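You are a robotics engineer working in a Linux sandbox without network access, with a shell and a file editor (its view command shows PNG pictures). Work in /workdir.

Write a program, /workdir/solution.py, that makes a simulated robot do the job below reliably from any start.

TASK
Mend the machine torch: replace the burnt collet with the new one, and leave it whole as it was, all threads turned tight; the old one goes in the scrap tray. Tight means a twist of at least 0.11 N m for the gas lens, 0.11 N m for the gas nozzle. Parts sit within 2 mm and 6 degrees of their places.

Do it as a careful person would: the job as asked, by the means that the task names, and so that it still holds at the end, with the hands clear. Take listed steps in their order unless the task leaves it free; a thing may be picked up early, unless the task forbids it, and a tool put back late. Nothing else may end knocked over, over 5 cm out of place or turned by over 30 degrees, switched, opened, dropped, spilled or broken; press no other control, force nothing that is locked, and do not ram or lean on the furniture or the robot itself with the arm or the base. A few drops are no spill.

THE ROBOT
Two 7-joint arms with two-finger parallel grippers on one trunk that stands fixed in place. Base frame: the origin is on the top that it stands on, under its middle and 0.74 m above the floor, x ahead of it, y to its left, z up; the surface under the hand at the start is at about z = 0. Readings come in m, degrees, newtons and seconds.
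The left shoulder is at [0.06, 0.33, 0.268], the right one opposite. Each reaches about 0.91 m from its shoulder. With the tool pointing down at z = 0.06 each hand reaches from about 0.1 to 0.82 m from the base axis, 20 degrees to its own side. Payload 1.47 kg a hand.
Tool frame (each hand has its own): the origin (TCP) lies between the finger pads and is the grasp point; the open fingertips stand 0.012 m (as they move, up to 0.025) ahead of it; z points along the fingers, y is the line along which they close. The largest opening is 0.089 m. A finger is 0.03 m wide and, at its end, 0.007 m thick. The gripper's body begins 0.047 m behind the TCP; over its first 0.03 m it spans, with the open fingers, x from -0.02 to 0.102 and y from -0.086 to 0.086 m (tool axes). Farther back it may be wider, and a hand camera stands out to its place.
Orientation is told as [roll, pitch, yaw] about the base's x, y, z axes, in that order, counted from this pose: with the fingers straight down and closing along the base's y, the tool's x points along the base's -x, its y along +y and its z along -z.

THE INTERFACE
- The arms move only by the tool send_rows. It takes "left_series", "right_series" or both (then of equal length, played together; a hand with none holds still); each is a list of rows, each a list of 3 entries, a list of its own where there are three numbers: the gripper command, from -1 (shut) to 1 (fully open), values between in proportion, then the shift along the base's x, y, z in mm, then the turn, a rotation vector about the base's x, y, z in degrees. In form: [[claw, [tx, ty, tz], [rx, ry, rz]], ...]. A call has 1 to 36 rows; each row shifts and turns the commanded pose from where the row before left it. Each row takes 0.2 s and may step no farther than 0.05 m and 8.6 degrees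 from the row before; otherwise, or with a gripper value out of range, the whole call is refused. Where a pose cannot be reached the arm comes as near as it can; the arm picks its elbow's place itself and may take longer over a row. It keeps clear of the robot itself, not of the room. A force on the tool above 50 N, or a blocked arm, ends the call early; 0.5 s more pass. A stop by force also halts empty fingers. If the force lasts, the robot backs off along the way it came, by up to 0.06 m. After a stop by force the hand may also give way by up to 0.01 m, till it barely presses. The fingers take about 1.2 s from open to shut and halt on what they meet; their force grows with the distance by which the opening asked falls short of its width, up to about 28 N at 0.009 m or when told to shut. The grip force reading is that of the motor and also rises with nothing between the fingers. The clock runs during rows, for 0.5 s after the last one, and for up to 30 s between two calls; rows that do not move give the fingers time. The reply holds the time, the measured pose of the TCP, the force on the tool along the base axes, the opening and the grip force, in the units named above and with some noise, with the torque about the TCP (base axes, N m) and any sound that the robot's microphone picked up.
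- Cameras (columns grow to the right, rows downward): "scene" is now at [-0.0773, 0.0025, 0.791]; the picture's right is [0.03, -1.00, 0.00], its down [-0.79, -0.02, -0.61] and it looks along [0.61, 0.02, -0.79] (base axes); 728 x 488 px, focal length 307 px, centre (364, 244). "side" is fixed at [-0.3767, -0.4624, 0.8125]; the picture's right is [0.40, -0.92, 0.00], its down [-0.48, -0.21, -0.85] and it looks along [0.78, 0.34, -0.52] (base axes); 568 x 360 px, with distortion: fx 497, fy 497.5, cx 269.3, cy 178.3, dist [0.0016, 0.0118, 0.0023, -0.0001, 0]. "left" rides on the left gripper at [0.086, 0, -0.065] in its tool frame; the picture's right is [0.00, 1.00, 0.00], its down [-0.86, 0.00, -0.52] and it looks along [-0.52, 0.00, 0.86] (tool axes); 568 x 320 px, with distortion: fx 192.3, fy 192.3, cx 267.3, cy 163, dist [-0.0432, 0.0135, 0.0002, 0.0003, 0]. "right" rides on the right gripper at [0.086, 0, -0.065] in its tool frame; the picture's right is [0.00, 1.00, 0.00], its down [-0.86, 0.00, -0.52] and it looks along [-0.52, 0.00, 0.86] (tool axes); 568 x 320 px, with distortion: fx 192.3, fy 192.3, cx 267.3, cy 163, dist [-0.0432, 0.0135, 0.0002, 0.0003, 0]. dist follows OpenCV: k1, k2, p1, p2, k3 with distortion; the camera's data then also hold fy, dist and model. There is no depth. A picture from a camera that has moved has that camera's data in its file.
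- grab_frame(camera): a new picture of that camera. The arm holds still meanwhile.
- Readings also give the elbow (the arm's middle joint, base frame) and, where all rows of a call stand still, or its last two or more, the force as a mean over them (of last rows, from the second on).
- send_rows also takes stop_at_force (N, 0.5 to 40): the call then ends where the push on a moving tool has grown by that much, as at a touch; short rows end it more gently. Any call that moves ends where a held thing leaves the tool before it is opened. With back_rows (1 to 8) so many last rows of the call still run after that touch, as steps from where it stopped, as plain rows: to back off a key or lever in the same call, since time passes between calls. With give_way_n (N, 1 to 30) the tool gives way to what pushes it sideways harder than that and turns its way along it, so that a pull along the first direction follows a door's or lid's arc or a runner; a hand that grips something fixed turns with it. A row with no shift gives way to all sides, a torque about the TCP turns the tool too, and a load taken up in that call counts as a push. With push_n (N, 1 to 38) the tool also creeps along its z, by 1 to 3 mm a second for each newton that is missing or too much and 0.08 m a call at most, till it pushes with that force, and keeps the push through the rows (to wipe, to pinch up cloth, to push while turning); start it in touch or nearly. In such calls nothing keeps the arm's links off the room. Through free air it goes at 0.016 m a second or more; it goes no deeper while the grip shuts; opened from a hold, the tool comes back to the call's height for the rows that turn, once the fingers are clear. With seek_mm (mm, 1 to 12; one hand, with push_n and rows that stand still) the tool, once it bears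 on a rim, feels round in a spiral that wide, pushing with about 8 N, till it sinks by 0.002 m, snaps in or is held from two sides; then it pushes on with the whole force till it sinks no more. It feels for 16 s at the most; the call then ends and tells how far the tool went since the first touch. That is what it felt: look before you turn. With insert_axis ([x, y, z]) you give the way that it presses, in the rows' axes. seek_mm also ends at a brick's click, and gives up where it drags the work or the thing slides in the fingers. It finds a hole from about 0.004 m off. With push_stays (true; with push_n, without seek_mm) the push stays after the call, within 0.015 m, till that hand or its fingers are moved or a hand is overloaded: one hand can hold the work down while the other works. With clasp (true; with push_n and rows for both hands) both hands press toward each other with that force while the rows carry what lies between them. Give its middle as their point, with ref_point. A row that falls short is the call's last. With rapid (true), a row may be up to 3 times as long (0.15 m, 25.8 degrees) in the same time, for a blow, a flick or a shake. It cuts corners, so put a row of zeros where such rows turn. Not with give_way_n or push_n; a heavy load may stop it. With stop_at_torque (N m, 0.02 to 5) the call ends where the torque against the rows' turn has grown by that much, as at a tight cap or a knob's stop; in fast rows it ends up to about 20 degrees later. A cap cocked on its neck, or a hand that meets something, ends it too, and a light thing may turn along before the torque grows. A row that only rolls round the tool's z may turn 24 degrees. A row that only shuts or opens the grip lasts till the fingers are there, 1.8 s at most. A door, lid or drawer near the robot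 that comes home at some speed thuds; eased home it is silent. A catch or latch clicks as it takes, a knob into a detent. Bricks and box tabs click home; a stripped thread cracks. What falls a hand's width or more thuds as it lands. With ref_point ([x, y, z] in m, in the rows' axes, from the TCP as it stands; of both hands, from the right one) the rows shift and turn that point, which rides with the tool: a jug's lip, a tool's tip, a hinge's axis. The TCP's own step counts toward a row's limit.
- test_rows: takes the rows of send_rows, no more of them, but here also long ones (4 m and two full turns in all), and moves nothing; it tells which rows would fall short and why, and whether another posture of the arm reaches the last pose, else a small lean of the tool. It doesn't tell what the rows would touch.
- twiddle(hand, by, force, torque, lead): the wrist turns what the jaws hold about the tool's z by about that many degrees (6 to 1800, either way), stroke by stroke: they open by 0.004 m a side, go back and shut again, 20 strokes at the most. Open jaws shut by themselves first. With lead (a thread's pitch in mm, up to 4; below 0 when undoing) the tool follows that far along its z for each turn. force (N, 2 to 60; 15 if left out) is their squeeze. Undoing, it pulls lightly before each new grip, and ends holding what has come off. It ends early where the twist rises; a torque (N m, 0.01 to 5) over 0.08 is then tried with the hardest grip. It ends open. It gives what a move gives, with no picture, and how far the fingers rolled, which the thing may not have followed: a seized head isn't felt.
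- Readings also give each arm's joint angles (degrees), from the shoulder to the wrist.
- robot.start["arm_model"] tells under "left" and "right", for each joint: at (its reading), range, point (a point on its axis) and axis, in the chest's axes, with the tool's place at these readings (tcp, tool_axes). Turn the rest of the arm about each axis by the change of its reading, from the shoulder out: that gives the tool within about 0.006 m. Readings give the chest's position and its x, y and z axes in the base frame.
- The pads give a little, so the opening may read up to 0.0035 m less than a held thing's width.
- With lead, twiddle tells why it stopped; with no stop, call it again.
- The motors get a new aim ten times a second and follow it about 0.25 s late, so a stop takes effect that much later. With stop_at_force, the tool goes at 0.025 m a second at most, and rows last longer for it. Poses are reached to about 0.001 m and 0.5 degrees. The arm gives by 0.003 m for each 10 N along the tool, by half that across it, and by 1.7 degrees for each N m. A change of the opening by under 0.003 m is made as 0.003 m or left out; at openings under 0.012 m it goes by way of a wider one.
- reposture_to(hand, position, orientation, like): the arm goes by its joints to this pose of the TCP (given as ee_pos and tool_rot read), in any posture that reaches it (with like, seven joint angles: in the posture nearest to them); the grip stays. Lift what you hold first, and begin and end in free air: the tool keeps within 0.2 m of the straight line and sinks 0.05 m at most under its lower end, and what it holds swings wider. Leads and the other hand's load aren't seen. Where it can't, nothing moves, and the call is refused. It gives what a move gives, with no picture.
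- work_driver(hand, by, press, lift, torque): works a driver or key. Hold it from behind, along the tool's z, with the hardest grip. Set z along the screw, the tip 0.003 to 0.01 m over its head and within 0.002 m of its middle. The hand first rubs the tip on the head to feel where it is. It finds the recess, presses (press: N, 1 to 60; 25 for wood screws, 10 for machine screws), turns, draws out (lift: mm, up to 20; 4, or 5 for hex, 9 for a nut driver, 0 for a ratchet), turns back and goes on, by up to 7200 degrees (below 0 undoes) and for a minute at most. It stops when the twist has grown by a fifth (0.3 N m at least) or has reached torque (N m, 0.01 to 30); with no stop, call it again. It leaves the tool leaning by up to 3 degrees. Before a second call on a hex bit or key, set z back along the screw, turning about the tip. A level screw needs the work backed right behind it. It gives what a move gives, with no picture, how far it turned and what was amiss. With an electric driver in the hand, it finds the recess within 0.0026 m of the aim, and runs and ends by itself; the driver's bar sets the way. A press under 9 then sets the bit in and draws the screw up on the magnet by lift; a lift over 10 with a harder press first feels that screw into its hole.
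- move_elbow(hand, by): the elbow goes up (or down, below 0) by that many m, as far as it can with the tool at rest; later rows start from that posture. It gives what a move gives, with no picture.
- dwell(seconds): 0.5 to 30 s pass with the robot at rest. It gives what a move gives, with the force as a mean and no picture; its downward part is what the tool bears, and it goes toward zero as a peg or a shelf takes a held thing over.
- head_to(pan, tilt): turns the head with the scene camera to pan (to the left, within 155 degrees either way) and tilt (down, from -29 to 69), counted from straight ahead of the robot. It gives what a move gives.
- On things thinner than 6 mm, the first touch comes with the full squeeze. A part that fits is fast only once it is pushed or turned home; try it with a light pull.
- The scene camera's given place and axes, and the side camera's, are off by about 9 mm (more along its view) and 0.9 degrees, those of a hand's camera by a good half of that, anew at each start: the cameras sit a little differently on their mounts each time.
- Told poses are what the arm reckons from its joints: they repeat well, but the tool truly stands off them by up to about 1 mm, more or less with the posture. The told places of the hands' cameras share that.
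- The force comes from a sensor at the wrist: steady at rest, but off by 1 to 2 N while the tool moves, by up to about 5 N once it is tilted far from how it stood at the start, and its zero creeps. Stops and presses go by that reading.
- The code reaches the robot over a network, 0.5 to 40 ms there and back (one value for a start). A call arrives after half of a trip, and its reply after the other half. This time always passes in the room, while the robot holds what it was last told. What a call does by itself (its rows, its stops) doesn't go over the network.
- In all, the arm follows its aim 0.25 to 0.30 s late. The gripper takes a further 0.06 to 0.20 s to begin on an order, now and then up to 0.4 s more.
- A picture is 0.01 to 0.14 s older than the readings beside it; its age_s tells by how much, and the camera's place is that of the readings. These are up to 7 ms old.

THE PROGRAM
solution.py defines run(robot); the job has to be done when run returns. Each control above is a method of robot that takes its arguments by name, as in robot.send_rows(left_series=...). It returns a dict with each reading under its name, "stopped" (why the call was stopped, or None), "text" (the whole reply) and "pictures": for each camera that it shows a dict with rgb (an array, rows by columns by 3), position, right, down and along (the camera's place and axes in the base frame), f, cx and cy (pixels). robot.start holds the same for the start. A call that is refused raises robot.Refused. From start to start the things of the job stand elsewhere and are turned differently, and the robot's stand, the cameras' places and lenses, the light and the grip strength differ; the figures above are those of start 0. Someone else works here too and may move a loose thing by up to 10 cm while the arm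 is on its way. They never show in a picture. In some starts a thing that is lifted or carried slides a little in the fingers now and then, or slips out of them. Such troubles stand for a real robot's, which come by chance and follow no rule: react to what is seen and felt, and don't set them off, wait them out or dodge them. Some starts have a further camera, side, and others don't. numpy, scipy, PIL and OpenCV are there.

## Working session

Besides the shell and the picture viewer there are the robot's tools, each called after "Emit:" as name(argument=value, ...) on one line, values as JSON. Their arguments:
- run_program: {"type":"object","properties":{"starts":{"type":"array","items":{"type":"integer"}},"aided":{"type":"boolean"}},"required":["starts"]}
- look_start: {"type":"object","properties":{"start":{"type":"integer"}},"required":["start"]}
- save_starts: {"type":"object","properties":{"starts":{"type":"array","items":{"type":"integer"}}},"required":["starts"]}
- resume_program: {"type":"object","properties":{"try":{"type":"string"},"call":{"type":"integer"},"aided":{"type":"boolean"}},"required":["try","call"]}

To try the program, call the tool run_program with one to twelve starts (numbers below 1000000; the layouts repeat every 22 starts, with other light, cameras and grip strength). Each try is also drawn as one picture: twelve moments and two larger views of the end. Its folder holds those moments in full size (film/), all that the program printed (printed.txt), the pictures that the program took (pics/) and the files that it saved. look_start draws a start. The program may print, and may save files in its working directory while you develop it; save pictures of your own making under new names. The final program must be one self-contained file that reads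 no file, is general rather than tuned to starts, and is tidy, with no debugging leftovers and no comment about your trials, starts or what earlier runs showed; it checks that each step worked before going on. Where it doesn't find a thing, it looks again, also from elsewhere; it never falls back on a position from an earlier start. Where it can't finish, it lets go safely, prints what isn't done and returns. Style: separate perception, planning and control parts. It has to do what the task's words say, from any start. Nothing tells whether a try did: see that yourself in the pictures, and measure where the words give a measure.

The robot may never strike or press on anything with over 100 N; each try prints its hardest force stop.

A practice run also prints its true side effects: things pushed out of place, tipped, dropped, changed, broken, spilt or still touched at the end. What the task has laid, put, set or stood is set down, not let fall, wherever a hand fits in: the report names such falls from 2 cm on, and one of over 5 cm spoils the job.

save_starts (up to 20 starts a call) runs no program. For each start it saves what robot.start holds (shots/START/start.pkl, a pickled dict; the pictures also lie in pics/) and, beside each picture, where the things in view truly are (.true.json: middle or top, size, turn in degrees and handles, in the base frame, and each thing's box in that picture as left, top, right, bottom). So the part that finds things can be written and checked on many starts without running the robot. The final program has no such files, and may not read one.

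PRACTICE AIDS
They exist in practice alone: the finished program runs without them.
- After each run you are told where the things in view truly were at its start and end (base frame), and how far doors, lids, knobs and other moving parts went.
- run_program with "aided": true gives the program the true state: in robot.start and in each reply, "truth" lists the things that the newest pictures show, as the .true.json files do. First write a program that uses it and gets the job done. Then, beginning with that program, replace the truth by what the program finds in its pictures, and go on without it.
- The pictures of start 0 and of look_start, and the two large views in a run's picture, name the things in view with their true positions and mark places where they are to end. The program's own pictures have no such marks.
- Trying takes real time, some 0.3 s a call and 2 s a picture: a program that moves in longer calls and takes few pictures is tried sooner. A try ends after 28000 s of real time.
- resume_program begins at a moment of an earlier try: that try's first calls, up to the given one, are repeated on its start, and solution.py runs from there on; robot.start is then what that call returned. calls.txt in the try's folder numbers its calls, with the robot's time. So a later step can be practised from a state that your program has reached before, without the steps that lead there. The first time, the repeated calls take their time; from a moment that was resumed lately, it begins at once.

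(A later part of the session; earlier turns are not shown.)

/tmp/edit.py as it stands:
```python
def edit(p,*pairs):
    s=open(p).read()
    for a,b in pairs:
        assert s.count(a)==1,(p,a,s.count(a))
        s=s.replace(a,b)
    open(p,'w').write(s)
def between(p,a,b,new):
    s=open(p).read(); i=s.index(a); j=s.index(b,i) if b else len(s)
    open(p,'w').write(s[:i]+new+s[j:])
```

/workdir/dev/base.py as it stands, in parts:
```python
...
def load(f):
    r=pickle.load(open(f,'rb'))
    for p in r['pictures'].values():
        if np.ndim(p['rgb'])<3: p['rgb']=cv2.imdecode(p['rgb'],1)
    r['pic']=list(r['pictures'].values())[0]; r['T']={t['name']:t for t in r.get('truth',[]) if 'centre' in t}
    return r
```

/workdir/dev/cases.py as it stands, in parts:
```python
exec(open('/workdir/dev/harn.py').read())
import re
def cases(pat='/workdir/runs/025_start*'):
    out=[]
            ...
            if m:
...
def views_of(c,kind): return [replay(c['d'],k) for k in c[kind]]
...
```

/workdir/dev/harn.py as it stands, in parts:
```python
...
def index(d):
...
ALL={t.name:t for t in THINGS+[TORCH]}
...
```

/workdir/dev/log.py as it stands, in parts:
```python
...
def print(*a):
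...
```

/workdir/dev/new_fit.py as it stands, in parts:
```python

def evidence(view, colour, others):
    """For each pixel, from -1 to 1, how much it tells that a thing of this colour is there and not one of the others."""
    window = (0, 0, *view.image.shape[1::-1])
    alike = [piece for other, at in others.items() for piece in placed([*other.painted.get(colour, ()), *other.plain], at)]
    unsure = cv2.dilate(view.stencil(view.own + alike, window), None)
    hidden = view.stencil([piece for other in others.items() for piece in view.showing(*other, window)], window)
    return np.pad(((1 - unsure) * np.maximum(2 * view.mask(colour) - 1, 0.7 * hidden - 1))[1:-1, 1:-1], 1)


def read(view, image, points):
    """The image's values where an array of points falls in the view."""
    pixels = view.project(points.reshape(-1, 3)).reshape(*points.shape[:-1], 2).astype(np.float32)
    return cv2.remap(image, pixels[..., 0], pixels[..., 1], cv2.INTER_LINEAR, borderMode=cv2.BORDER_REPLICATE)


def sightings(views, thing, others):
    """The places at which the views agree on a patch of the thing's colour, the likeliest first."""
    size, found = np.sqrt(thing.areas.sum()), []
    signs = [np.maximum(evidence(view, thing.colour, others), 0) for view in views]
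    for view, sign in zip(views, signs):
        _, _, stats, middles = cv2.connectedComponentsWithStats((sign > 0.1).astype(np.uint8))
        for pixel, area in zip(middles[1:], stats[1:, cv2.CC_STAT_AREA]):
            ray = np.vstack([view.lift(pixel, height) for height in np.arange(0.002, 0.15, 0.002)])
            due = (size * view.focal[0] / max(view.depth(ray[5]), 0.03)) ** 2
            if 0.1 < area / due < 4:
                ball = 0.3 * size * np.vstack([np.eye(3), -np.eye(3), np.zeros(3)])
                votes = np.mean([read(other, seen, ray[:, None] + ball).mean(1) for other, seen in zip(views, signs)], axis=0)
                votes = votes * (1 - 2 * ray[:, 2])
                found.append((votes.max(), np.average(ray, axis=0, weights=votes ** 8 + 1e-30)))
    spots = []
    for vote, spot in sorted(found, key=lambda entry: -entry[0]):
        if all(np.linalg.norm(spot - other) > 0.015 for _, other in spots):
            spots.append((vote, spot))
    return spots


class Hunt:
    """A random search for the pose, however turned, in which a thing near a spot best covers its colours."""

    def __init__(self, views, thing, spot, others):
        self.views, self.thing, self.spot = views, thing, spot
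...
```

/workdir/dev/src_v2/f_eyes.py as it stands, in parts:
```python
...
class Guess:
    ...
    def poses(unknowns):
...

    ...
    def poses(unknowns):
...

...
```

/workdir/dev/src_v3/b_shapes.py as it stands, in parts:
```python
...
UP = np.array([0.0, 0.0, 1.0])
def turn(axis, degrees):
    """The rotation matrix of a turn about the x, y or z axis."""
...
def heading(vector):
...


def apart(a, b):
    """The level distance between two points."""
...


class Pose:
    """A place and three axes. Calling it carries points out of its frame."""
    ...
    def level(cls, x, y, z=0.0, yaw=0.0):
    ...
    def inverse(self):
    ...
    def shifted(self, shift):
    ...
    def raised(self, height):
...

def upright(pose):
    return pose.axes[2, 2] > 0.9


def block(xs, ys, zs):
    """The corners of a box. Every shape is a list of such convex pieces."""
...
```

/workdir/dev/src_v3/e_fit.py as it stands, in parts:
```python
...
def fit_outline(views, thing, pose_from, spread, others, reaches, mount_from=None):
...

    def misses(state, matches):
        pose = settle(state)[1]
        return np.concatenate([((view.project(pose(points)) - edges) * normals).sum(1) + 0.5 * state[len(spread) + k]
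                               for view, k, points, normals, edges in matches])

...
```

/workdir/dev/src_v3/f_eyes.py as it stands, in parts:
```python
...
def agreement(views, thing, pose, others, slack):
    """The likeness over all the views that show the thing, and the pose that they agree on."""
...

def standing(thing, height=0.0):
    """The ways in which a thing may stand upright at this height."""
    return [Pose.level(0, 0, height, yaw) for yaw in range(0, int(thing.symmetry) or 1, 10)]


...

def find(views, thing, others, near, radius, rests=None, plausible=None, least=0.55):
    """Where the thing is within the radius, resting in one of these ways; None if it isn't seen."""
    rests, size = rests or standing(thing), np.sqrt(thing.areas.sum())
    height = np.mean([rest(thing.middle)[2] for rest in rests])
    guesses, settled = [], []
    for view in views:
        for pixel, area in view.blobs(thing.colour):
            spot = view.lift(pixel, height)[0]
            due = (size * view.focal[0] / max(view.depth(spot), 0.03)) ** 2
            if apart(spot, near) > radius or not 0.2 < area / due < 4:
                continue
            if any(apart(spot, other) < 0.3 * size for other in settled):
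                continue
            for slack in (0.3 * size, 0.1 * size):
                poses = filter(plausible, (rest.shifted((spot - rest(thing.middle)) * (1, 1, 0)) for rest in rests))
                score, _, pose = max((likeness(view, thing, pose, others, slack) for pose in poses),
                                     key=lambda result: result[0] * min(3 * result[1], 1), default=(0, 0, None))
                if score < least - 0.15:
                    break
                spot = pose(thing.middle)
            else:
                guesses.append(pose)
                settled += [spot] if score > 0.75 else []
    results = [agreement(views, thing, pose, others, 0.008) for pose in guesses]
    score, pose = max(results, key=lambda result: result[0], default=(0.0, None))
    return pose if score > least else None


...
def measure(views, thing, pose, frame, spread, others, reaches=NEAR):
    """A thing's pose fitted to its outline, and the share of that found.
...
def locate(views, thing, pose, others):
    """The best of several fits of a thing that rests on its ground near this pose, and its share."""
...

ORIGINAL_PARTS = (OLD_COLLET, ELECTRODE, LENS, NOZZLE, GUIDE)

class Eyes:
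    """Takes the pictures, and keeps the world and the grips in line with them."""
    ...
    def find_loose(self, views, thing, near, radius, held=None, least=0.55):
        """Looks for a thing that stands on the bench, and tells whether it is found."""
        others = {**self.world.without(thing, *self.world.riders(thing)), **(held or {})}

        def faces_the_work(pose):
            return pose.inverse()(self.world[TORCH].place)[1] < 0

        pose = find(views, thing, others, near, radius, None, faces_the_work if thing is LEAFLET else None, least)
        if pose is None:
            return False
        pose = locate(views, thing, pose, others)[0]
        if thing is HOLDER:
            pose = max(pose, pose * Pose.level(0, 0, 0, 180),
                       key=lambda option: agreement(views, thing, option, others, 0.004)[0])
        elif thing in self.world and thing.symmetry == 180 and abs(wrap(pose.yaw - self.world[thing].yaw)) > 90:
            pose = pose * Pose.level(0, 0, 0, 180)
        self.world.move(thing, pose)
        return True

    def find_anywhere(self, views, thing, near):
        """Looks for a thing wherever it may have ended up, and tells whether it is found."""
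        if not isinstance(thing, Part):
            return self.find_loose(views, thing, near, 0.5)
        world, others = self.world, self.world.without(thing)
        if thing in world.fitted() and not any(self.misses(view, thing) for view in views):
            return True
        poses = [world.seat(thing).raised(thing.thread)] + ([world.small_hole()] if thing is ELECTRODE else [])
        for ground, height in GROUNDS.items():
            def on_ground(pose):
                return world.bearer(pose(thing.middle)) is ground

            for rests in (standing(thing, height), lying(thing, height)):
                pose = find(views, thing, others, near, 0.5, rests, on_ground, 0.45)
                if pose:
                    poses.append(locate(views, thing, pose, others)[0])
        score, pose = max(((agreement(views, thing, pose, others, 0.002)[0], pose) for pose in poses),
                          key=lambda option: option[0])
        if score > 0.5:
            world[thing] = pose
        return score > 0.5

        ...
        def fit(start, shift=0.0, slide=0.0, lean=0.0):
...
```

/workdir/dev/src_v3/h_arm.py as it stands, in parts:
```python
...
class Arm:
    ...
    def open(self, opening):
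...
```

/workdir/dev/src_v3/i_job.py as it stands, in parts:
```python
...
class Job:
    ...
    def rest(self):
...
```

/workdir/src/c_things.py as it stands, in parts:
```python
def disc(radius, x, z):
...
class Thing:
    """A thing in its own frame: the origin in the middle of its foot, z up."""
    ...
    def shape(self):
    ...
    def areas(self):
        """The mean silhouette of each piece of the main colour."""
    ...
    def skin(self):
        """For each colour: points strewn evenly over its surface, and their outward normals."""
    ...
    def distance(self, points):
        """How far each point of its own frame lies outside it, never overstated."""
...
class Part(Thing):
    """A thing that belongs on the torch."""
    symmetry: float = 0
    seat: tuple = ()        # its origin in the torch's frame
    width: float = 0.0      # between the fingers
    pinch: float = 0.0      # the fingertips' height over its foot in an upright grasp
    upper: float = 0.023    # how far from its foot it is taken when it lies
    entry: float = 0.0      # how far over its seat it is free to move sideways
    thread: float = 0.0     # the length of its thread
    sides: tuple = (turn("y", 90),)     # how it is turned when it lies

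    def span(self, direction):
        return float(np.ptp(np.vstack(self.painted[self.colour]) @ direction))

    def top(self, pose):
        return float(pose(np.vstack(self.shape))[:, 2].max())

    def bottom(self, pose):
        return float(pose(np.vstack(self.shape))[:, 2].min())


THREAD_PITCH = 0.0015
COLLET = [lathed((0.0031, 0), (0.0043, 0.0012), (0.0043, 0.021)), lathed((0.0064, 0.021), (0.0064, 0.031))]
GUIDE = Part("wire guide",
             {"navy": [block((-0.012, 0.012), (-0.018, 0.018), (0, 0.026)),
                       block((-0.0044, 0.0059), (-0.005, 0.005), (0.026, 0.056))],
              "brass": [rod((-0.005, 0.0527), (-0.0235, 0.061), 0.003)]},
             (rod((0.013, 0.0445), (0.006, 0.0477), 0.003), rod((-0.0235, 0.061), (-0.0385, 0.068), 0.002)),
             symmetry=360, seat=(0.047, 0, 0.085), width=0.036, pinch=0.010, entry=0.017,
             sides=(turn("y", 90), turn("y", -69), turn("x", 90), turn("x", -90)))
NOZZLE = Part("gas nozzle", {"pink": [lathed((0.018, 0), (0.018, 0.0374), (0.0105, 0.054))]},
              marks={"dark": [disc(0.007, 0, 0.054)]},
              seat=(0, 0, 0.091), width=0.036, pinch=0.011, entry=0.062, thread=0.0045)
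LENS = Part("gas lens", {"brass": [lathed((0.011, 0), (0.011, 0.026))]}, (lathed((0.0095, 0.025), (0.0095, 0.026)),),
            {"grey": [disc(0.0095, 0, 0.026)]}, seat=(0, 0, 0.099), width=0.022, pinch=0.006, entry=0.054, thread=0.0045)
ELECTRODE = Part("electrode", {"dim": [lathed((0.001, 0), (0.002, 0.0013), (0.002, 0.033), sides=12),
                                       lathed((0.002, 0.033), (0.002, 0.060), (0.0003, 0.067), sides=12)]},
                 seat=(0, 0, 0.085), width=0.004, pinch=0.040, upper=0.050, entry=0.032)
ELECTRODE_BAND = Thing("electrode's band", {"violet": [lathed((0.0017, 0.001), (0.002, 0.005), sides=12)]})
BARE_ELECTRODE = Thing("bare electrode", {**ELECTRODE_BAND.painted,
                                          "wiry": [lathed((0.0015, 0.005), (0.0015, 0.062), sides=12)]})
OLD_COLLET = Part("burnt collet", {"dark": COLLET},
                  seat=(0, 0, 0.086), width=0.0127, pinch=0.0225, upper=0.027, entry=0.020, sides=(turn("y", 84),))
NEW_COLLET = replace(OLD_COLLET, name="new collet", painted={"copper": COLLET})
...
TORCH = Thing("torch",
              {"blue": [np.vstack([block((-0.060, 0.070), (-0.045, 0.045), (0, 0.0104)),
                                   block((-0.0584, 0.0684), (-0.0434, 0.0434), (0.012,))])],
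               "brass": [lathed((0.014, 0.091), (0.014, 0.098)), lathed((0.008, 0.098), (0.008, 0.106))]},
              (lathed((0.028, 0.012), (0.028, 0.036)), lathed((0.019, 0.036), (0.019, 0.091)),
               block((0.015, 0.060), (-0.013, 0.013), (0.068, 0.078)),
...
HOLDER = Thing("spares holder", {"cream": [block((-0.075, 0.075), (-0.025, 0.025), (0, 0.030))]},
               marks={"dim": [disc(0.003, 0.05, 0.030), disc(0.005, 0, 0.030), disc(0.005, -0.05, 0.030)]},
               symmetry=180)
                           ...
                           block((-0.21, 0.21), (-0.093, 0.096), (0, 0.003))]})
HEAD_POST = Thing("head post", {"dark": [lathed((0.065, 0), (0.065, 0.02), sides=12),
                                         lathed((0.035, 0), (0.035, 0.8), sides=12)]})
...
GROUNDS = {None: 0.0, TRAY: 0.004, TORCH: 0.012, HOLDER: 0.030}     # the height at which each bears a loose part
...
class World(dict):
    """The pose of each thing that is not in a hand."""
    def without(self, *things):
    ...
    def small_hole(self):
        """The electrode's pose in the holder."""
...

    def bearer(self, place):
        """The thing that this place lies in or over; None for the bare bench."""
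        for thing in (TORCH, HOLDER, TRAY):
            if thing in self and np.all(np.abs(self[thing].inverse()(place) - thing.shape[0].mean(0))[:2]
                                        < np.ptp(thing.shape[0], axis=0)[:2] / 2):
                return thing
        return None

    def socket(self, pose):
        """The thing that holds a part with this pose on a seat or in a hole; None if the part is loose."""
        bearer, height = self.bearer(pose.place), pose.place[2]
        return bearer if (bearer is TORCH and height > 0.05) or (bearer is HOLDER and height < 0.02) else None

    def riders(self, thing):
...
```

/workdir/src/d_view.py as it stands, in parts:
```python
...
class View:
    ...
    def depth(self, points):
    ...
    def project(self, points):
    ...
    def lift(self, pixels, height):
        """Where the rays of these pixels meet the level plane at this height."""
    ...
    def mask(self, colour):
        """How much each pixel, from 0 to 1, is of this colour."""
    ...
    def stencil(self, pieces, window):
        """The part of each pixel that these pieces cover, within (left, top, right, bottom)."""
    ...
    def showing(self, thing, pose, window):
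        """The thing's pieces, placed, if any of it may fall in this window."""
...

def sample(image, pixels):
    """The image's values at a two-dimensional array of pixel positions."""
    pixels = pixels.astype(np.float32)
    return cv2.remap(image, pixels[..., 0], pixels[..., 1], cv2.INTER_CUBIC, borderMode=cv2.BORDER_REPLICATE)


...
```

```bash
cd /workdir && cat > /tmp/e1.py <<'E'
exec(open('/workdir/dev/edit.py').read())
edit('src/b_shapes.py',
('''def upright(pose):
    return pose.axes[2, 2] > 0.9
''','''def angle(a, b):
    return float(np.degrees(np.arctan2(np.linalg.norm(np.cross(a, b)), np.dot(a, b))))


def upright(pose):
    return pose.axes[2, 2] > 0.9
'''))
between('src/c_things.py','    seat: tuple = ()','THREAD_PITCH =','''    seat: tuple = ()        # its origin in the torch's frame
    pinch: float = 0.0      # the fingertips' height over its foot in an upright grasp
    holds: tuple = ()       # how far from its foot it may be taken when it has fallen
    entry: float = 0.0      # how far over its seat it is free to move sideways
    thread: float = 0.0     # the length of its thread
    sides: tuple = (turn("y", 90),)     # how it is turned when it lies

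    def ends(self, direction):
        """Where fingers that shut along this direction of its own frame meet it."""
        reach = np.vstack(self.painted[self.colour]) @ direction
        return np.array([reach.min(), reach.max()])

    def span(self, direction):
        return float(np.ptp(self.ends(direction)))

    def top(self, pose):
        return float(pose(np.vstack(self.shape))[:, 2].max())

    def bottom(self, pose):
        return float(pose(np.vstack(self.shape))[:, 2].min())

    def unspun(self, pose):
        """The same pose, with a round part spun about its axis till its y is level."""
        axis = pose.axes[:, 2]
        return pose if self.symmetry else Pose(pose.place, turn("z", heading(axis)) @ turn("y", angle(axis, UP)))

    def at_rest(self, spot, axes):
        """Its pose when it is turned like this and rests on a spot of level ground."""
        pose = Pose(axes=axes)
        return pose.shifted(np.subtract(spot, (*pose(self.middle)[:2], self.bottom(pose))))

    def levelled(self, pose, sides):
        """How it is turned once it has tipped from this pose onto the nearest of these sides."""
        axes = self.unspun(pose).axes
        up = max((axes @ side[2] for side in sides), key=lambda vector: vector[2])
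        hinge = np.cross(up, UP)
        return Rotation.from_rotvec(angle(up, UP) * hinge / (np.linalg.norm(hinge) + 1e-12), degrees=True).as_matrix() @ axes


''')
edit('src/c_things.py',
('width=0.036, pinch=0.010, entry=0.017,','pinch=0.010, holds=(0.014, 0.022, 0.006), entry=0.017,'),
('width=0.036, pinch=0.011, entry=0.062,','pinch=0.011, holds=(0.022, 0.033, 0.008), entry=0.062,'),
('''{"grey": [disc(0.0095, 0, 0.026)]}, seat=(0, 0, 0.099), width=0.022, pinch=0.006, entry=0.054,''',
 '''{"grey": [disc(0.0095, 0, 0.026)]},
            seat=(0, 0, 0.099), pinch=0.006, holds=(0.013, 0.022, 0.004), entry=0.054,'''),
('width=0.004, pinch=0.040, upper=0.050, entry=0.032','pinch=0.040, holds=(0.049, 0.057, 0.035, 0.020, 0.008), entry=0.032'),
('width=0.0127, pinch=0.0225, upper=0.027,','pinch=0.0225, holds=(0.026,),'),
('''HEAD_POST = Thing(''','''BENCH = Thing("bench", {"grey": [block((-2, 2), (-2, 2), (-1, 0))]})
HEAD_POST = Thing('''),
('''        return bearer if (bearer is TORCH and height > 0.05) or (bearer is HOLDER and height < 0.02) else None
''','''        held = (bearer is TORCH and height > 0.05) or (bearer is HOLDER and height < 0.02)
        return bearer if held and upright(pose) else None
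'''))
E
python3 /tmp/e1.py && cat > /tmp/z.py <<'E'
exec(open('/workdir/dev/cases.py').read())
C=pickle.load(open('/workdir/dev/cases.pkl','rb'))
for c in C:
    t=c['t']
    if t['centre'][2]>0.036 : print(c['id'],c['name'],t['centre'],t['tilt'],np.round(c['near'],3),len(c['close']))
E
python3 /tmp/z.py; cat /tmp/t1.py
```

```text
520/23 gas lens [0.225, -0.1, 0.117] 0 [ 0.225 -0.1    0.173] 3
520/44 burnt collet [0.225, -0.1, 0.102] 0 [ 0.224 -0.1    0.178] 3
521/42 burnt collet [0.6, 0.075, 0.102] 0 [0.592 0.07  0.177] 3
522/9 wire guide [0.684, -0.024, 0.12] 0 [ 0.693 -0.025  0.162] 3
522/37 electrode [0.65, -0.025, 0.118] 0 [ 0.595 -0.022  0.206] 3
523/16 gas nozzle [0.513, 0.265, 0.122] 0 [0.525 0.255 0.212] 3
523/30 gas lens [0.513, 0.265, 0.117] 0 [0.514 0.266 0.208] 3
523/37 gas lens [0.513, 0.265, 0.117] 0 [0.513 0.266 0.174] 3
524/30 electrode [0.6, -0.025, 0.118] 0 [ 0.599 -0.024  0.208] 3
525/30 electrode [0.225, -0.1, 0.118] 0 [ 0.225 -0.101  0.207] 3
526/30 electrode [0.65, -0.025, 0.118] 0 [ 0.65  -0.025  0.206] 3
527/9 wire guide [0.634, -0.025, 0.12] 0 [ 0.637 -0.048  0.207] 3
527/37 electrode [0.6, -0.025, 0.118] 0 [ 0.6   -0.024  0.206] 3
527/44 electrode [0.461, -0.018, 0.04] 4 [ 0.459 -0.02   0.147] 3
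528/23 gas lens [0.6, -0.075, 0.117] 0 [ 0.601 -0.075  0.208] 3
529/37 burnt collet [0.65, -0.075, 0.102] 0 [ 0.607 -0.051  0.174] 3
530/23 gas lens [0.225, -0.1, 0.117] 0 [ 0.267 -0.077  0.207] 3
530/44 burnt collet [0.225, -0.1, 0.102] 0 [ 0.253 -0.054  0.174] 3
exec(open('/workdir/dev/cases.py').read()); exec(open('/workdir/dev/new_fit.py').read())
C=pickle.load(open('/workdir/dev/cases.pkl','rb'))
def mid(th,p): c=np.vstack(th.shape); return p((c.min(0)+c.max(0))/2)
for c in C:
    t=c['t']; part=ALL[c['name']]; look=BARE_ELECTRODE if part is ELECTRODE else part
    if t['centre'][2]>0.08: continue
    vs=views_of(c,'wide'); others=vs[0].world.without(part); t0=time.time()
    s=sightings(vs,look,others); d=[np.linalg.norm(p-t['centre']) for _,p in s]
    k=next((i for i,x in enumerate(d) if x<0.04),None)
    print(c['id'],c['name'],t['tilt'],'far %.2f'%apart(c['near'],t['centre']),'rank',k,'of',len(s),'vote',None if k is None else round(s[k][0],2),'others',[round(v,2) for i,(v,_) in enumerate(s) if d[i]>=0.04][:4],'%.1fs'%(time.time()-t0))
```

```bash
cd /workdir && python3 - <<'E'
exec(open('/workdir/dev/edit.py').read())
import os
s=open('src/f_eyes.py').read(); i=s.index('ORIGINAL_PARTS = ')
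open('src/f1_find.py','w').write(s[:i]); open('src/f3_eyes.py','w').write(s[i:]); os.remove('src/f_eyes.py')
between('src/f1_find.py','def standing(','def find(','')
edit('src/f1_find.py',
('''def find(views, thing, others, near, radius, rests=None, plausible=None, least=0.55):
    """Where the thing is within the radius, resting in one of these ways; None if it isn't seen."""
    rests, size = rests or standing(thing), np.sqrt(thing.areas.sum())
    height = np.mean([rest(thing.middle)[2] for rest in rests])
    guesses, settled = [], []
''','''def find(views, thing, others, near, radius, plausible=None, least=0.55):
    """Where on the bench the thing stands within the radius; None if it isn't seen."""
    rests = [Pose.level(0, 0, 0, yaw) for yaw in range(0, int(thing.symmetry) or 1, 10)]
    size, guesses, settled = np.sqrt(thing.areas.sum()), [], []
'''),('view.lift(pixel, height)[0]','view.lift(pixel, thing.middle[2])[0]'))
open('src/f2_fallen.py','w').write('''def evidence(view, colour, others):
    """For each pixel, from -1 to 1, how much it tells of a thing of this colour that is none of the others."""
    window = (0, 0, *view.image.shape[1::-1])
    alike = [pose(piece) for other, pose in others.items() for piece in (*other.painted.get(colour, ()), *other.plain)]
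    unsure = cv2.dilate(view.stencil(view.own + alike, window), None)
    hidden = view.stencil([piece for other in others.items() for piece in view.showing(*other, window)], window)
    return np.pad(((1 - unsure) * np.maximum(2 * view.mask(colour) - 1, 0.7 * hidden - 1))[1:-1, 1:-1], 1)


def read(view, image, points):
    """The image's values where a two-dimensional array of points falls in the view."""
    pixels = view.project(points.reshape(-1, 3)).reshape(*points.shape[:-1], 2)
    return sample(image, pixels, cv2.INTER_LINEAR)


def sightings(views, thing, others):
    """The (vote, place) pairs at which the views agree on a patch of the thing's colour, the likeliest first."""
    size, found, spots = np.sqrt(thing.areas.sum()), [], []
    ball = 0.3 * size * np.vstack([np.eye(3), -np.eye(3), np.zeros(3)])
    signs = [(view, np.maximum(evidence(view, thing.colour, others), 0)) for view in views]
    for view, sign in signs:
        _, _, stats, middles = cv2.connectedComponentsWithStats((sign > 0.1).astype(np.uint8))
        for pixel, area in zip(middles[1:], stats[1:, cv2.CC_STAT_AREA]):
            ray = np.vstack([view.lift(pixel, height) for height in np.arange(0.002, 0.15, 0.002)])
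            if 0.1 < area / (size * view.focal[0] / max(view.depth(ray[5]), 0.03)) ** 2 < 4:
                votes = np.mean([read(*other, ray[:, None] + ball).mean(1) for other in signs], axis=0)
                votes *= 1 - 2 * ray[:, 2]
                found.append((votes.max(), np.average(ray, axis=0, weights=votes.astype(float) ** 8 + 1e-30)))
    for vote, spot in sorted(found, key=lambda entry: -entry[0]):
        if all(np.linalg.norm(spot - other) > 0.015 for _, other in spots):
            spots.append((vote, spot))
    return spots


class Hunt:
    """A random search for the pose, however turned, in which a thing near a spot best covers its colours."""

    def __init__(self, views, thing, spot, others):
        self.views, self.thing, self.spot = views, thing, spot
        self.signs = {colour: [evidence(view, colour, others) for view in views] for colour in thing.skin}
        self.neighbours = [(other, pose.inverse()) for other, pose in others.items()
                           if other.distance(pose.inverse()([spot])) < 0.07]
        self.chance = np.random.default_rng(0)

    def cover(self, middles, turns):
        """For each pose: the area in view that covers the right colour less the rest, and all of that area."""
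        axes, covered, whole = turns.as_matrix().transpose(0, 2, 1), 0.0, 0.0
        for colour, (points, normals) in self.thing.skin.items():
            points, normals = middles[:, None] + (points - self.thing.middle) @ axes, normals @ axes
            sunk = np.zeros(points[:, ::8].shape[:2], bool)
            for other, inward in self.neighbours:
                sunk |= other.distance(inward(points[:, ::8].reshape(-1, 3))).reshape(sunk.shape) < -0.0015
            for view, sign in zip(self.views, self.signs[colour]):
                toward = view.camera.place - self.spot
                facing = np.maximum(normals @ toward / np.linalg.norm(toward), 0)
                covered += (facing * read(view, sign, points)).sum(1) - 8 * sunk.sum(1)
                whole += facing.sum(1)
        return covered, whole

    def score(self, pose):
        return float(np.divide(*self.cover(pose([self.thing.middle]), Rotation.from_matrix([pose.axes])))[0])

    def best(self, count=2400):
        """Starts from many poses. Round by round, the better ones found families of poses ever nearer to them."""
        corners, size = np.vstack(self.thing.shape) - self.thing.middle, 1
        middles, turns = np.tile(self.spot, (count, 1)), Rotation.from_quat(self.chance.normal(size=(count, 4)))
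        for stage in range(12):
            middles[:, 2] = np.maximum(middles[:, 2], -(corners @ turns.as_matrix()[:, 2].T).min(0) - 0.001)
            families = self.cover(middles, turns)[0].reshape(-1, size)
            kept = np.argsort(-families.max(1))[:max(300 >> stage // 2, 12)]
            founders, size = kept * size + families.argmax(1)[kept], count // len(kept)
            parents, reach = np.repeat(founders, size), 0.8 ** stage * np.tile(np.linspace(0, 1, size), len(kept))
            shifts, spins = self.chance.normal(size=(2, len(parents), 3)) * reach[:, None]
            middles, turns = middles[parents] + 0.005 * shifts, Rotation.from_rotvec(0.3 * spins) * turns[parents]
        return Pose(middles[0], turns[0].as_matrix()) * Pose(-self.thing.middle)


def bare(part):
    """The part as it looks when all of it is in the open."""
    return BARE_ELECTRODE if part is ELECTRODE else part


def fallen_pose(views, part, spot, world):
    """The pose of a part that has come to rest near this spot, and a score of up to 1."""
    others = world.without(part)
    hunt, options = Hunt(views, bare(part), spot, others), []
    for _ in range(3):
        free = hunt.best()
        middle = free(part.middle)
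        ground = GROUNDS[world.bearer(middle)]
        flat = part.at_rest((*middle[:2], ground), part.levelled(free, (np.eye(3), *part.sides)))
        shares = (0.0, 0.0)
        if part is not ELECTRODE:
            spread = (0.002, 0.002, 0.002, 5, 5, 5 if part.symmetry else 0)
            fits = measure(views, part, free, Pose(middle, free.axes), spread, others), locate(views, part, flat, others)
            (free, flat), shares = zip(*fits)
        options += [(hunt.score(free) + shares[0], free.raised(max(ground - part.bottom(free), 0) * (ground < middle[2]))),
                    (hunt.score(flat) + shares[1] + 0.15, flat)]
    pose = max(options, key=lambda option: option[0])[1]
    return pose, hunt.score(pose)


''')
edit('src/e_fit.py',('def sample(image, pixels):','def sample(image, pixels, blend=cv2.INTER_CUBIC):'),('pixels[..., 1], cv2.INTER_CUBIC,','pixels[..., 1], blend,'))
E
head -c 600 src/e_fit.py; tail -c 300 src/d_view.py
```

```text
def pieces_of(things):
    return [piece for thing, pose in things.items() for piece in placed(thing.shape, pose)]


def patches_of(thing):
    """Its (colour, pieces) pairs, with the flat marks last."""
    return [*thing.painted.items(), *thing.marks.items()]


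def hiding(view, piece, others):
    """Those of the other pieces that may hide some of this one from the camera, which is above them all."""
    away = (piece.mean(0) - view.camera.place) * (1, 1, 0)
    low, far = piece[:, 2].min() + 0.0005, (piece @ away).max()
    return [other for other in others if other[:, 2].max() > low and (of crop(image, window):
    """This rectangle of the image, with zeros where it reaches beyond it."""
    left, top, right, bottom = window
    shift = np.float32([[1, 0, -left], [0, 1, -top]])
    return cv2.warpAffine(image, shift, (int(right - left), int(bottom - top)), flags=cv2.INTER_NEAREST)

Traceback (most recent call last):
  File "<stdin>", line 120, in <module>
  File "<string>", line 4, in edit
AssertionError: ('src/e_fit.py', 'def sample(image, pixels):', 0)
```

```bash
cd /workdir && python3 - <<'E'
exec(open('/workdir/dev/edit.py').read())
edit('src/d_view.py',('def sample(image, pixels):','def sample(image, pixels, blend=cv2.INTER_CUBIC):'),('pixels[..., 1], cv2.INTER_CUBIC,','pixels[..., 1], blend,'))
between('src/f2_fallen.py','def fallen_pose(',None,'''def fallen_pose(views, part, spot, world):
    """The pose of a part that has come to rest near this spot, flat or leaning, and a score of up to 1."""
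    others = world.without(part)
    hunt, options = Hunt(views, bare(part), spot, others), []
    spread = (0.002, 0.002, 0.002, 5, 5, 5 if part.symmetry else 0)
    for _ in range(3):
        free = hunt.best()
        middle = free(part.middle)
        flat = part.at_rest((*middle[:2], GROUNDS[world.bearer(middle)]), part.levelled(free, (np.eye(3), *part.sides)))
        fits = [(free, 0.0), (flat, 0.0)] if part is ELECTRODE else [
            measure(views, part, free, Pose(middle, free.axes), spread, others), locate(views, part, flat, others)]
        options += [(hunt.score(pose) + share + favour, pose) for (pose, share), favour in zip(fits, (0, 0.15))]
    pose = max(options, key=lambda option: option[0])[1]
    return pose.raised(max(-part.bottom(pose), 0)), hunt.score(pose)


''')
between('src/f3_eyes.py','    def find_anywhere(','    def misses(','''    def leads(self, views, part, centre):
        """The spots round this centre at which a closer look may find the part."""
        sockets = [pose(part.middle) for pose in self.world.sockets(part)[:: 2 if part.thread else 1]]
        sighted = [spot for vote, spot in sightings(views, bare(part), self.world.without(part)) if vote > 0.2]
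        spots = [spot for spot in sockets if apart(spot, centre) < 0.08] + [s for s in sighted if apart(s, centre) < 0.35][:5]
        return spots[:2] + [np.array([*centre[:2], 0.002])] + spots[2:]

    def find_part(self, views, part, spot):
        """Looks for a part near this spot, in a socket or however it has fallen, and tells whether it is found."""
        others = self.world.without(part)
        options = [(agreement(views, part, pose, others, 0.001)[0], pose)
                   for pose in self.world.sockets(part) if apart(pose.place, spot) < 0.03]
        score, pose = max(options, key=lambda option: option[0], default=(0.0, None))
        if score > 0.5:
            self.world[part] = pose
            return True
        for place in [place for vote, place in sightings(views, bare(part), others)
                      if vote > 0.5 and apart(place, spot) < 0.1][:3]:
            pose, score = fallen_pose(views, part, place, self.world)
            if score > 0.2:
                self.world[part] = pose
                return True
        return False

''')
edit('src/f3_eyes.py',('radius, None, faces_the_work if','radius, faces_the_work if'))
edit('src/c_things.py',('''    def bearer(self, place):''','''    def sockets(self, part):
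        """The poses in which the torch or the holder may hold this part."""
        return [self.seat(part), *([self.seat(part).raised(part.thread)] if part.thread else []),
                *([self.small_hole()] if part is ELECTRODE else [])]

    def bearer(self, place):'''))
E
cat > /tmp/t3.py <<'E'
exec(open('/workdir/dev/cases.py').read())
from multiprocessing import Pool
cv2.setNumThreads(1)
C=pickle.load(open('/workdir/dev/cases.pkl','rb'))
def mid(th,p): c=np.vstack(th.shape); return p((c.min(0)+c.max(0))/2)
def one(c):
    t=c['t']; part=ALL[c['name']]; t0=time.time()
    ws=views_of(c,'wide'); vs=views_of(c,'close'); W=World(ws[0].world.without(part)); others=dict(W)
    s=sightings(ws,bare(part),others); s=[(v,p) for v,p in s if apart(p,c['near'])<0.35]; d=[np.linalg.norm(p-t['centre']) for _,p in s]
    k=next((i for i,x in enumerate(d) if x<0.04),None)
    txt=f"{c['id']} {c['name']} z {t['centre'][2]} far {apart(c['near'],t['centre']):.2f} wide rank {k} vote {None if k is None else round(float(s[k][0]),2)} others {[round(float(v),2) for i,(v,_) in enumerate(s) if d[i]>=0.04][:4]}"
    txt+=' sock '+str([round(agreement(vs,part,p,others,0.001)[0],2) for p in W.sockets(part) if apart(p.place,t['centre'])<0.15])
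    txt+=' widesock '+str([round(agreement(ws,part,p,others,0.001)[0],2) for p in W.sockets(part) if apart(p.place,c['near'])<0.15])
    e=Eyes(None,W); ok=e.find_part(vs,part,np.array(t['centre']))
    if ok: fit=W[part]; txt+=f" err {np.round(1000*(mid(part,fit)-t['centre']),1)} tilt {angle(fit.axes[:,2],UP):.0f}/{t['tilt']} low {1000*part.bottom(fit):.1f}"
    else: txt+=' NOT FOUND'
    return txt+' %.1fs'%(time.time()-t0),ok and (c['id'],c['d'],part.name,{k.name:(p.place,p.axes) for k,p in W.items()})
sel=[c for c in C if (len(sys.argv)<2 or c['name'] in sys.argv[1:])]
sel.sort(key=lambda c:c['name'])
out=[]
with Pool(2) as p:
    for txt,w in p.imap(one,sel):
        print(txt,flush=True)
        if w: out.append(w)
if len(sys.argv)<2: pickle.dump(out,open('/workdir/dev/fallen_worlds.pkl','wb'))
E
OMP_NUM_THREADS=1 timeout 570 python3 /tmp/t3.py > /tmp/t3.out 2>&1; cat /tmp/t3.out
```

```text
520/44 burnt collet z 0.102 far 0.00 wide rank 21 vote 0.24 others [0.95, 0.6, 0.59, 0.5] sock [0.88] widesock [0.69] err [-0.6 -0.3 -0.5] tilt 0/0 low 86.0 0.6s
520/51 burnt collet z 0.005 far 0.07 wide rank 0 vote 0.85 others [0.56, 0.48, 0.47, 0.32] sock [] widesock [] err [0.3 0.1 0.8] tilt 84/85 low 0.0 25.1s
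521/42 burnt collet z 0.102 far 0.01 wide rank None vote None others [0.62, 0.55, 0.46, 0.46] sock [0.82] widesock [0.62] err [-0.3 -0.3 -0.5] tilt 0/0 low 86.0 0.4s
521/49 burnt collet z 0.009 far 0.02 wide rank 0 vote 0.52 others [0.51, 0.5, 0.48, 0.44] sock [] widesock [] err [ 1.8 -1.   0.8] tilt 84/85 low 4.0 14.9s
522/51 burnt collet z 0.02 far 0.00 wide rank 1 vote 0.48 others [0.5, 0.46, 0.44, 0.42] sock [] widesock [] err [ 1.5  0.1 -0.5] tilt 0/0 low 4.0 13.3s
524/44 burnt collet z 0.009 far 0.01 wide rank 0 vote 0.55 others [0.43, 0.33, 0.29, 0.28] sock [] widesock [] err [-0.4  0.9  0.8] tilt 84/85 low 4.0 12.5s
525/44 burnt collet z 0.005 far 0.04 wide rank 0 vote 0.9 others [0.46, 0.44, 0.4, 0.39] sock [0.08] widesock [] err [-0.1 -0.9  0.8] tilt 84/85 low 0.0 21.7s
526/44 burnt collet z 0.016 far 0.04 wide rank 0 vote 0.66 others [0.31, 0.26, 0.25, 0.24] sock [0.08] widesock [] err [ 0.1 -0.4 -0.5] tilt 0/0 low 0.0 24.5s
527/51 burnt collet z 0.02 far 0.00 wide rank 0 vote 0.6 others [0.51, 0.41, 0.29, 0.27] sock [] widesock [] err [ 0.7  0.1 -0.5] tilt 0/0 low 4.0 11.7s
528/44 burnt collet z 0.02 far 0.04 wide rank 0 vote 0.72 others [0.4, 0.32, 0.28, 0.28] sock [] widesock [] err [ 0.5 -0.5 -0.5] tilt 0/0 low 4.0 14.0s
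529/37 burnt collet z 0.102 far 0.05 wide rank None vote None others [0.44, 0.33, 0.32, 0.31] sock [0.87] widesock [0.66] err [ 0.2 -0.3 -0.5] tilt 0/0 low 86.0 0.3s
529/44 burnt collet z 0.02 far 0.01 wide rank 0 vote 0.63 others [0.4, 0.25, 0.24, 0.22] sock [] widesock [] err [ 0.3 -0.1 -0.5] tilt 0/0 low 4.0 14.8s
530/44 burnt collet z 0.102 far 0.05 wide rank None vote None others [0.57, 0.57, 0.52, 0.33] sock [0.87] widesock [0.68] err [ 0.2 -0.6 -0.5] tilt 0/0 low 86.0 0.4s
530/51 burnt collet z 0.02 far 0.01 wide rank 0 vote 0.58 others [0.46, 0.42, 0.41, 0.35] sock [] widesock [] err [ 0.8 -0.2 -0.5] tilt 0/0 low 4.0 12.0s
533/37 burnt collet z 0.017 far 0.07 wide rank 0 vote 0.77 others [0.46, 0.36, 0.33, 0.28] sock [0.07] widesock [0.03] err [-0.4  0.8  0.8] tilt 84/85 low 12.0 18.4s
520/37 electrode z 0.002 far 0.06 wide rank 1 vote 0.28 others [0.29, 0.22, 0.21, 0.21] sock [0.04] widesock [0.1, 0.0] err [-2.2 -0.1  0. ] tilt 90/90 low 0.0 8.1s
521/30 electrode z 0.002 far 0.05 wide rank 0 vote 0.77 others [0.29, 0.2, 0.19, 0.13] sock [0.05, 0.07] widesock [0.11, 0.21] err [-0.7 -2.4  0. ] tilt 90/90 low 0.0 15.1s
522/37 electrode z 0.118 far 0.06 wide rank None vote None others [0.3, 0.29, 0.24, 0.22] sock [0.75, 0.07] widesock [0.3, 0.05] err [ 0.9 -0.1  0.5] tilt 0/0 low 85.0 0.5s
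522/44 electrode z 0.002 far 0.07 wide rank 6 vote 0.12 others [0.47, 0.28, 0.22, 0.2] sock [0.09, 0.06] widesock [0.2, 0.05] err [ 2.3 -0.1  0. ] tilt 90/90 low 0.0 9.7s
524/30 electrode z 0.118 far 0.00 wide rank None vote None others [0.34, 0.13, 0.11, 0.09] sock [0.78, 0.01] widesock [0.54, 0.01] err [-0.4  0.9  0.5] tilt 0/0 low 85.0 0.2s
524/37 electrode z 0.032 far 0.03 wide rank 0 vote 0.61 others [0.2, 0.14, 0.1, 0.09] sock [0.06] widesock [0.14, 0.05] err [-1.9  1.3  0. ] tilt 90/90 low 30.0 10.9s
525/30 electrode z 0.118 far 0.00 wide rank None vote None others [0.66, 0.44, 0.44, 0.43] sock [0.8, 0.01] widesock [0.44, 0.08] err [-0.3 -0.8  0.5] tilt 0/0 low 85.0 0.4s
525/37 electrode z 0.008 far 0.06 wide rank 0 vote 0.83 others [0.67, 0.43, 0.39, 0.35] sock [0.1, 0.0] widesock [0.09, 0.0] err [0.6 0.6 0. ] tilt 103/104 low 0.0 15.9s
526/30 electrode z 0.118 far 0.00 wide rank None vote None others [0.15, 0.03] sock [0.74, 0.01] widesock [0.31, 0.02] err [-0.3  0.   0.5] tilt 0/0 low 85.0 0.3s
526/37 electrode z 0.032 far 0.03 wide rank 1 vote 0.09 others [0.14, 0.08, 0.05, 0.04] sock [0.2] widesock [0.15, 0.09] err [-1.2  0.2  0. ] tilt 90/90 low 30.0 15.7s
527/37 electrode z 0.118 far 0.00 wide rank None vote None others [0.58, 0.35, 0.19, 0.17] sock [0.66, 0.01] widesock [0.47, 0.0] err [0.2 0.5 0.5] tilt 0/0 low 85.0 0.3s
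527/44 electrode z 0.04 far 0.00 wide rank None vote None others [0.36, 0.32, 0.18, 0.18] sock [0.0, 0.36] widesock [0.23, 0.44] NOT FOUND 0.4s
528/37 electrode z 0.002 far 0.13 wide rank 2 vote 0.22 others [0.24, 0.22, 0.21, 0.17] sock [0.12] widesock [0.17, 0.24] err [1.  1.7 0. ] tilt 90/90 low 0.0 8.7s
529/30 electrode z 0.002 far 0.08 wide rank None vote None others [0.37, 0.27, 0.11, 0.1] sock [0.11] widesock [0.14, 0.01] err [1.5 0.2 0. ] tilt 90/90 low 0.0 11.0s
530/37 electrode z 0.032 far 0.01 wide rank 0 vote 0.67 others [0.35, 0.35, 0.21, 0.12] sock [0.14, 0.16] widesock [0.09, 0.1] err [0.6 1.2 0. ] tilt 90/90 low 30.0 19.8s
533/30 electrode z 0.002 far 0.08 wide rank 0 vote 0.62 others [0.41, 0.33, 0.26, 0.24] sock [0.06, 0.15] widesock [0.1, 0.0] err [0.6 0.8 0. ] tilt 90/90 low 0.0 15.3s
520/23 gas lens z 0.117 far 0.00 wide rank 1 vote 0.18 others [0.21] sock [0.25, 0.47] widesock [0.0, 0.1] err [-0.8  0.3  0.1] tilt 3/0 low 103.6 23.4s
520/30 gas lens z 0.025 far 0.10 wide rank 0 vote 0.08 others [] sock [0.0, 0.0] widesock [0.03, 0.05] NOT FOUND 0.2s
521/23 gas lens z 0.013 far 0.28 wide rank None vote None others [0.39, 0.37] sock [] widesock [0.0, 0.05] err [-0.5 -0.3  0. ] tilt 0/0 low 0.0 11.2s
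522/30 gas lens z 0.011 far 0.02 wide rank 0 vote 0.96 others [] sock [0.03, 0.05] widesock [0.02, 0.06] err [ 0.9 -0.4  0. ] tilt 90/90 low 0.0 19.9s
523/30 gas lens z 0.117 far 0.00 wide rank 1 vote 0.25 others [0.27, 0.05] sock [0.25, 0.48] widesock [0.0, 0.0] NOT FOUND 0.2s
523/37 gas lens z 0.117 far 0.00 wide rank 1 vote 0.24 others [0.28, 0.05] sock [0.28, 0.53] widesock [0.0, 0.0] err [ 0.4  1.3 -0.5] tilt 0/0 low 103.5 0.2s
524/23 gas lens z 0.011 far 0.28 wide rank 0 vote 0.33 others [] sock [] widesock [0.0, 0.0] err [0.3 1.3 0. ] tilt 90/90 low 0.0 11.9s
525/23 gas lens z 0.011 far 0.08 wide rank 0 vote 0.9 others [0.23] sock [] widesock [0.03, 0.05] err [ 0.3 -0.3  0. ] tilt 90/90 low 0.0 13.8s
526/23 gas lens z 0.013 far 0.01 wide rank 0 vote 0.66 others [0.35] sock [] widesock [] err [0.3 0.4 0. ] tilt 0/0 low 0.0 18.8s
527/30 gas lens z 0.011 far 0.18 wide rank 0 vote 0.99 others [] sock [] widesock [] err [-0.2 -0.5  0. ] tilt 90/90 low 0.0 11.8s
528/23 gas lens z 0.117 far 0.00 wide rank 0 vote 0.16 others [] sock [0.31, 0.53] widesock [0.0, 0.0] err [ 0.8 -0.2 -0.5] tilt 0/0 low 103.5 0.2s
528/30 gas lens z 0.011 far 0.03 wide rank 0 vote 0.98 others [0.24, 0.21, 0.19, 0.18] sock [0.0, 0.0] widesock [0.0, 0.04] err [ 0.8 -0.4  0. ] tilt 90/90 low 0.0 16.9s
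529/23 gas lens z 0.011 far 0.01 wide rank 0 vote 0.94 others [] sock [0.13, 0.17] widesock [0.0, 0.0] err [ 0.6 -0.6  0. ] tilt 90/90 low 0.0 18.5s
530/23 gas lens z 0.117 far 0.05 wide rank 0 vote 0.25 others [0.24] sock [0.31, 0.51] widesock [0.0, 0.2] err [ 0.3 -0.2 -0.5] tilt 0/0 low 103.5 0.2s
530/30 gas lens z 0.011 far 0.03 wide rank 0 vote 0.98 others [0.29, 0.27, 0.26, 0.22] sock [0.11, 0.12] widesock [] err [ 0.6 -1.1  0. ] tilt 90/90 low 0.0 19.0s
533/23 gas lens z 0.011 far 0.03 wide rank 0 vote 0.94 others [0.25, 0.25, 0.16] sock [] widesock [0.04, 0.08] err [-0.1  1.4  0. ] tilt 90/90 low 0.0 12.2s
520/16 gas nozzle z 0.018 far 0.03 wide rank 0 vote 0.98 others [0.41, 0.4, 0.14, 0.11] sock [0.0, 0.0] widesock [0.01, 0.01] err [-0.4  0.1  0. ] tilt 90/90 low 0.0 20.1s
521/16 gas nozzle z 0.018 far 0.18 wide rank 0 vote 0.79 others [] sock [] widesock [0.0, 0.01] err [-0.3  0.3  0. ] tilt 90/90 low 0.0 11.0s
522/23 gas nozzle z 0.018 far 0.14 wide rank 0 vote 0.99 others [0.34] sock [] widesock [0.03, 0.03] err [ 1.  -0.5  0. ] tilt 90/90 low 0.0 12.2s
523/16 gas nozzle z 0.122 far 0.02 wide rank 0 vote 0.52 others [0.4, 0.23, 0.21] sock [0.49, 0.63] widesock [0.42, 0.54] err [0.7 0.9 0.5] tilt 0/0 low 95.5 0.3s
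523/23 gas nozzle z 0.018 far 0.05 wide rank 0 vote 0.98 others [0.31] sock [0.13, 0.06] widesock [0.0, 0.0] err [1.1 1.  0. ] tilt 90/90 low 0.0 17.2s
524/16 gas nozzle z 0.027 far 0.22 wide rank 0 vote 0.64 others [0.24] sock [] widesock [0.01, 0.02] err [-0.4 -0.4  0. ] tilt 0/0 low 0.0 10.9s
525/16 gas nozzle z 0.018 far 0.13 wide rank 0 vote 0.95 others [0.49, 0.24, 0.1] sock [] widesock [0.03, 0.02] err [-0.5 -0.4  0. ] tilt 90/90 low 0.0 13.2s
526/16 gas nozzle z 0.027 far 0.00 wide rank 0 vote 0.95 others [] sock [0.04, 0.01] widesock [0.01, 0.01] err [0.1 0.1 0. ] tilt 0/0 low 0.0 13.9s
527/23 gas nozzle z 0.027 far 0.01 wide rank 0 vote 0.98 others [0.36, 0.28, 0.16, 0.1] sock [0.0, 0.01] widesock [0.01, 0.01] err [ 0.6 -0.3  0. ] tilt 0/0 low 0.0 20.2s
528/16 gas nozzle z 0.027 far 0.02 wide rank 0 vote 0.97 others [] sock [0.02, 0.01] widesock [0.01, 0.01] err [ 0.1 -1.   0. ] tilt 0/0 low 0.0 19.6s
529/16 gas nozzle z 0.018 far 0.11 wide rank 0 vote 0.97 others [0.34] sock [] widesock [0.02, 0.02] err [-0.1 -0.9  0. ] tilt 90/90 low 0.0 12.3s
530/16 gas nozzle z 0.027 far 0.00 wide rank 0 vote 0.97 others [0.43, 0.25] sock [] widesock [] err [0.2 0.2 0. ] tilt 0/0 low 0.0 12.0s
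533/16 gas nozzle z 0.027 far 0.00 wide rank 0 vote 0.97 others [0.34, 0.28, 0.17, 0.17] sock [] widesock [] err [-0.5  0.5  0. ] tilt 0/0 low 0.0 12.2s
521/56 new collet z 0.016 far 0.03 wide rank 0 vote 0.85 others [0.56, 0.28] sock [0.07] widesock [0.08] err [-0.1 -0.2 -0.5] tilt 0/0 low 0.0 18.5s
522/63 new collet z 0.005 far 0.12 wide rank 0 vote 0.89 others [0.14, 0.12] sock [] widesock [0.04] err [-0.7 -0.8  0.8] tilt 84/85 low 0.0 12.0s
523/46 new collet z 0.005 far 0.10 wide rank 0 vote 0.92 others [0.07] sock [] widesock [0.0] err [1.7 1.  0.8] tilt 84/85 low 0.0 10.3s
524/51 new collet z 0.016 far 0.06 wide rank 0 vote 0.86 others [0.13, 0.07, 0.06] sock [0.0] widesock [0.08] err [-0.5  0.6 -0.5] tilt 0/0 low 0.0 10.6s
525/52 new collet z 0.016 far 0.07 wide rank 0 vote 0.71 others [0.26, 0.26, 0.11, 0.1] sock [] widesock [0.01] err [-0.1 -0.8 -0.5] tilt 0/0 low 0.0 18.9s
526/51 new collet z 0.005 far 0.12 wide rank 0 vote 0.79 others [0.14, 0.13, 0.09] sock [0.02] widesock [0.04] err [0.1 0.3 0.8] tilt 84/85 low 0.0 13.7s
527/58 new collet z 0.016 far 0.00 wide rank 0 vote 0.87 others [] sock [] widesock [] err [ 0.4  0.5 -0.5] tilt 0/0 low 0.0 15.7s
528/51 new collet z 0.011 far 0.04 wide rank 0 vote 0.91 others [] sock [0.0] widesock [0.0] err [-0.6  0.3 -0.3] tilt 61/61 low 0.0 18.2s
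529/51 new collet z 0.016 far 0.00 wide rank 0 vote 0.79 others [0.14, 0.11, 0.11, 0.07] sock [0.06] widesock [0.03] err [ 0.7 -0.5 -0.5] tilt 0/0 low 0.0 17.2s
530/58 new collet z 0.005 far 0.06 wide rank 0 vote 0.77 others [] sock [0.12] widesock [0.08] err [ 0.9 -0.8  0.8] tilt 84/85 low 0.0 20.2s
533/44 new collet z 0.016 far 0.00 wide rank 0 vote 0.88 others [] sock [0.0] widesock [-0.0] err [-0.9 -0.  -0.5] tilt 0/0 low 0.0 7.7s
520/9 wire guide z 0.035 far 0.01 wide rank 0 vote 0.86 others [0.28, 0.15] sock [0.0] widesock [0.0] err [-0.6 -0.3 -0.1] tilt 0/0 low 0.0 20.0s
521/9 wire guide z 0.027 far 0.19 wide rank 0 vote 0.7 others [] sock [-0.0] widesock [-0.0] err [-0.9 -0.7  0.6] tilt 100/101 low 0.0 23.4s
522/9 wire guide z 0.12 far 0.01 wide rank 2 vote 0.25 others [0.34, 0.32] sock [0.74] widesock [0.69] err [ 1.1 -0.5 -0.1] tilt 0/0 low 85.0 0.2s
522/16 wire guide z 0.012 far 0.10 wide rank 0 vote 0.96 others [] sock [0.0] widesock [-0.0] err [ 0.8 -0.4  1.1] tilt 68/67 low 0.0 12.1s
523/9 wire guide z 0.026 far 0.04 wide rank 0 vote 0.99 others [] sock [0.0] widesock [-0.0] err [0.8 0.1 0.3] tilt 88/89 low 0.0 10.9s
524/9 wire guide z 0.012 far 0.17 wide rank 0 vote 0.83 others [0.14] sock [-0.0] widesock [0.02] err [-0.2  0.1  1.3] tilt 68/67 low 0.0 19.0s
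525/9 wire guide z 0.035 far 0.11 wide rank None vote None others [0.87] sock [] widesock [0.0] err [ 0.4 -1.2 -0.1] tilt 0/0 low 0.0 13.8s
526/9 wire guide z 0.018 far 0.23 wide rank 0 vote 0.74 others [] sock [] widesock [0.0] err [-0.5 -0.3  0. ] tilt 90/90 low 0.0 13.3s
527/9 wire guide z 0.12 far 0.02 wide rank 1 vote 0.31 others [0.34] sock [0.75] widesock [0.69] err [ 0.1  0.3 -0.1] tilt 0/0 low 85.0 0.2s
527/16 wire guide z 0.035 far 0.02 wide rank 0 vote 0.85 others [] sock [0.0] widesock [-0.0] err [ 0.7  0.8 -0.1] tilt 0/0 low 0.0 16.1s
528/9 wire guide z 0.029 far 0.18 wide rank 0 vote 0.33 others [] sock [] widesock [-0.0] err [-0.2 -0.4  0. ] tilt 90/90 low 2.2 14.8s
529/9 wire guide z 0.026 far 0.11 wide rank 0 vote 0.7 others [] sock [0.0] widesock [0.03] err [0.1 0.5 0.8] tilt 90/89 low 0.0 16.9s
530/9 wire guide z 0.035 far 0.01 wide rank 0 vote 0.87 others [0.33] sock [0.0] widesock [0.0] err [-0.1 -0.4 -0.1] tilt 0/0 low 0.0 11.9s
533/9 wire guide z 0.035 far 0.01 wide rank 0 vote 0.92 others [] sock [0.0] widesock [0.0] err [-0.7 -0.4 -0.1] tilt 0/0 low 0.0 16.7s
```

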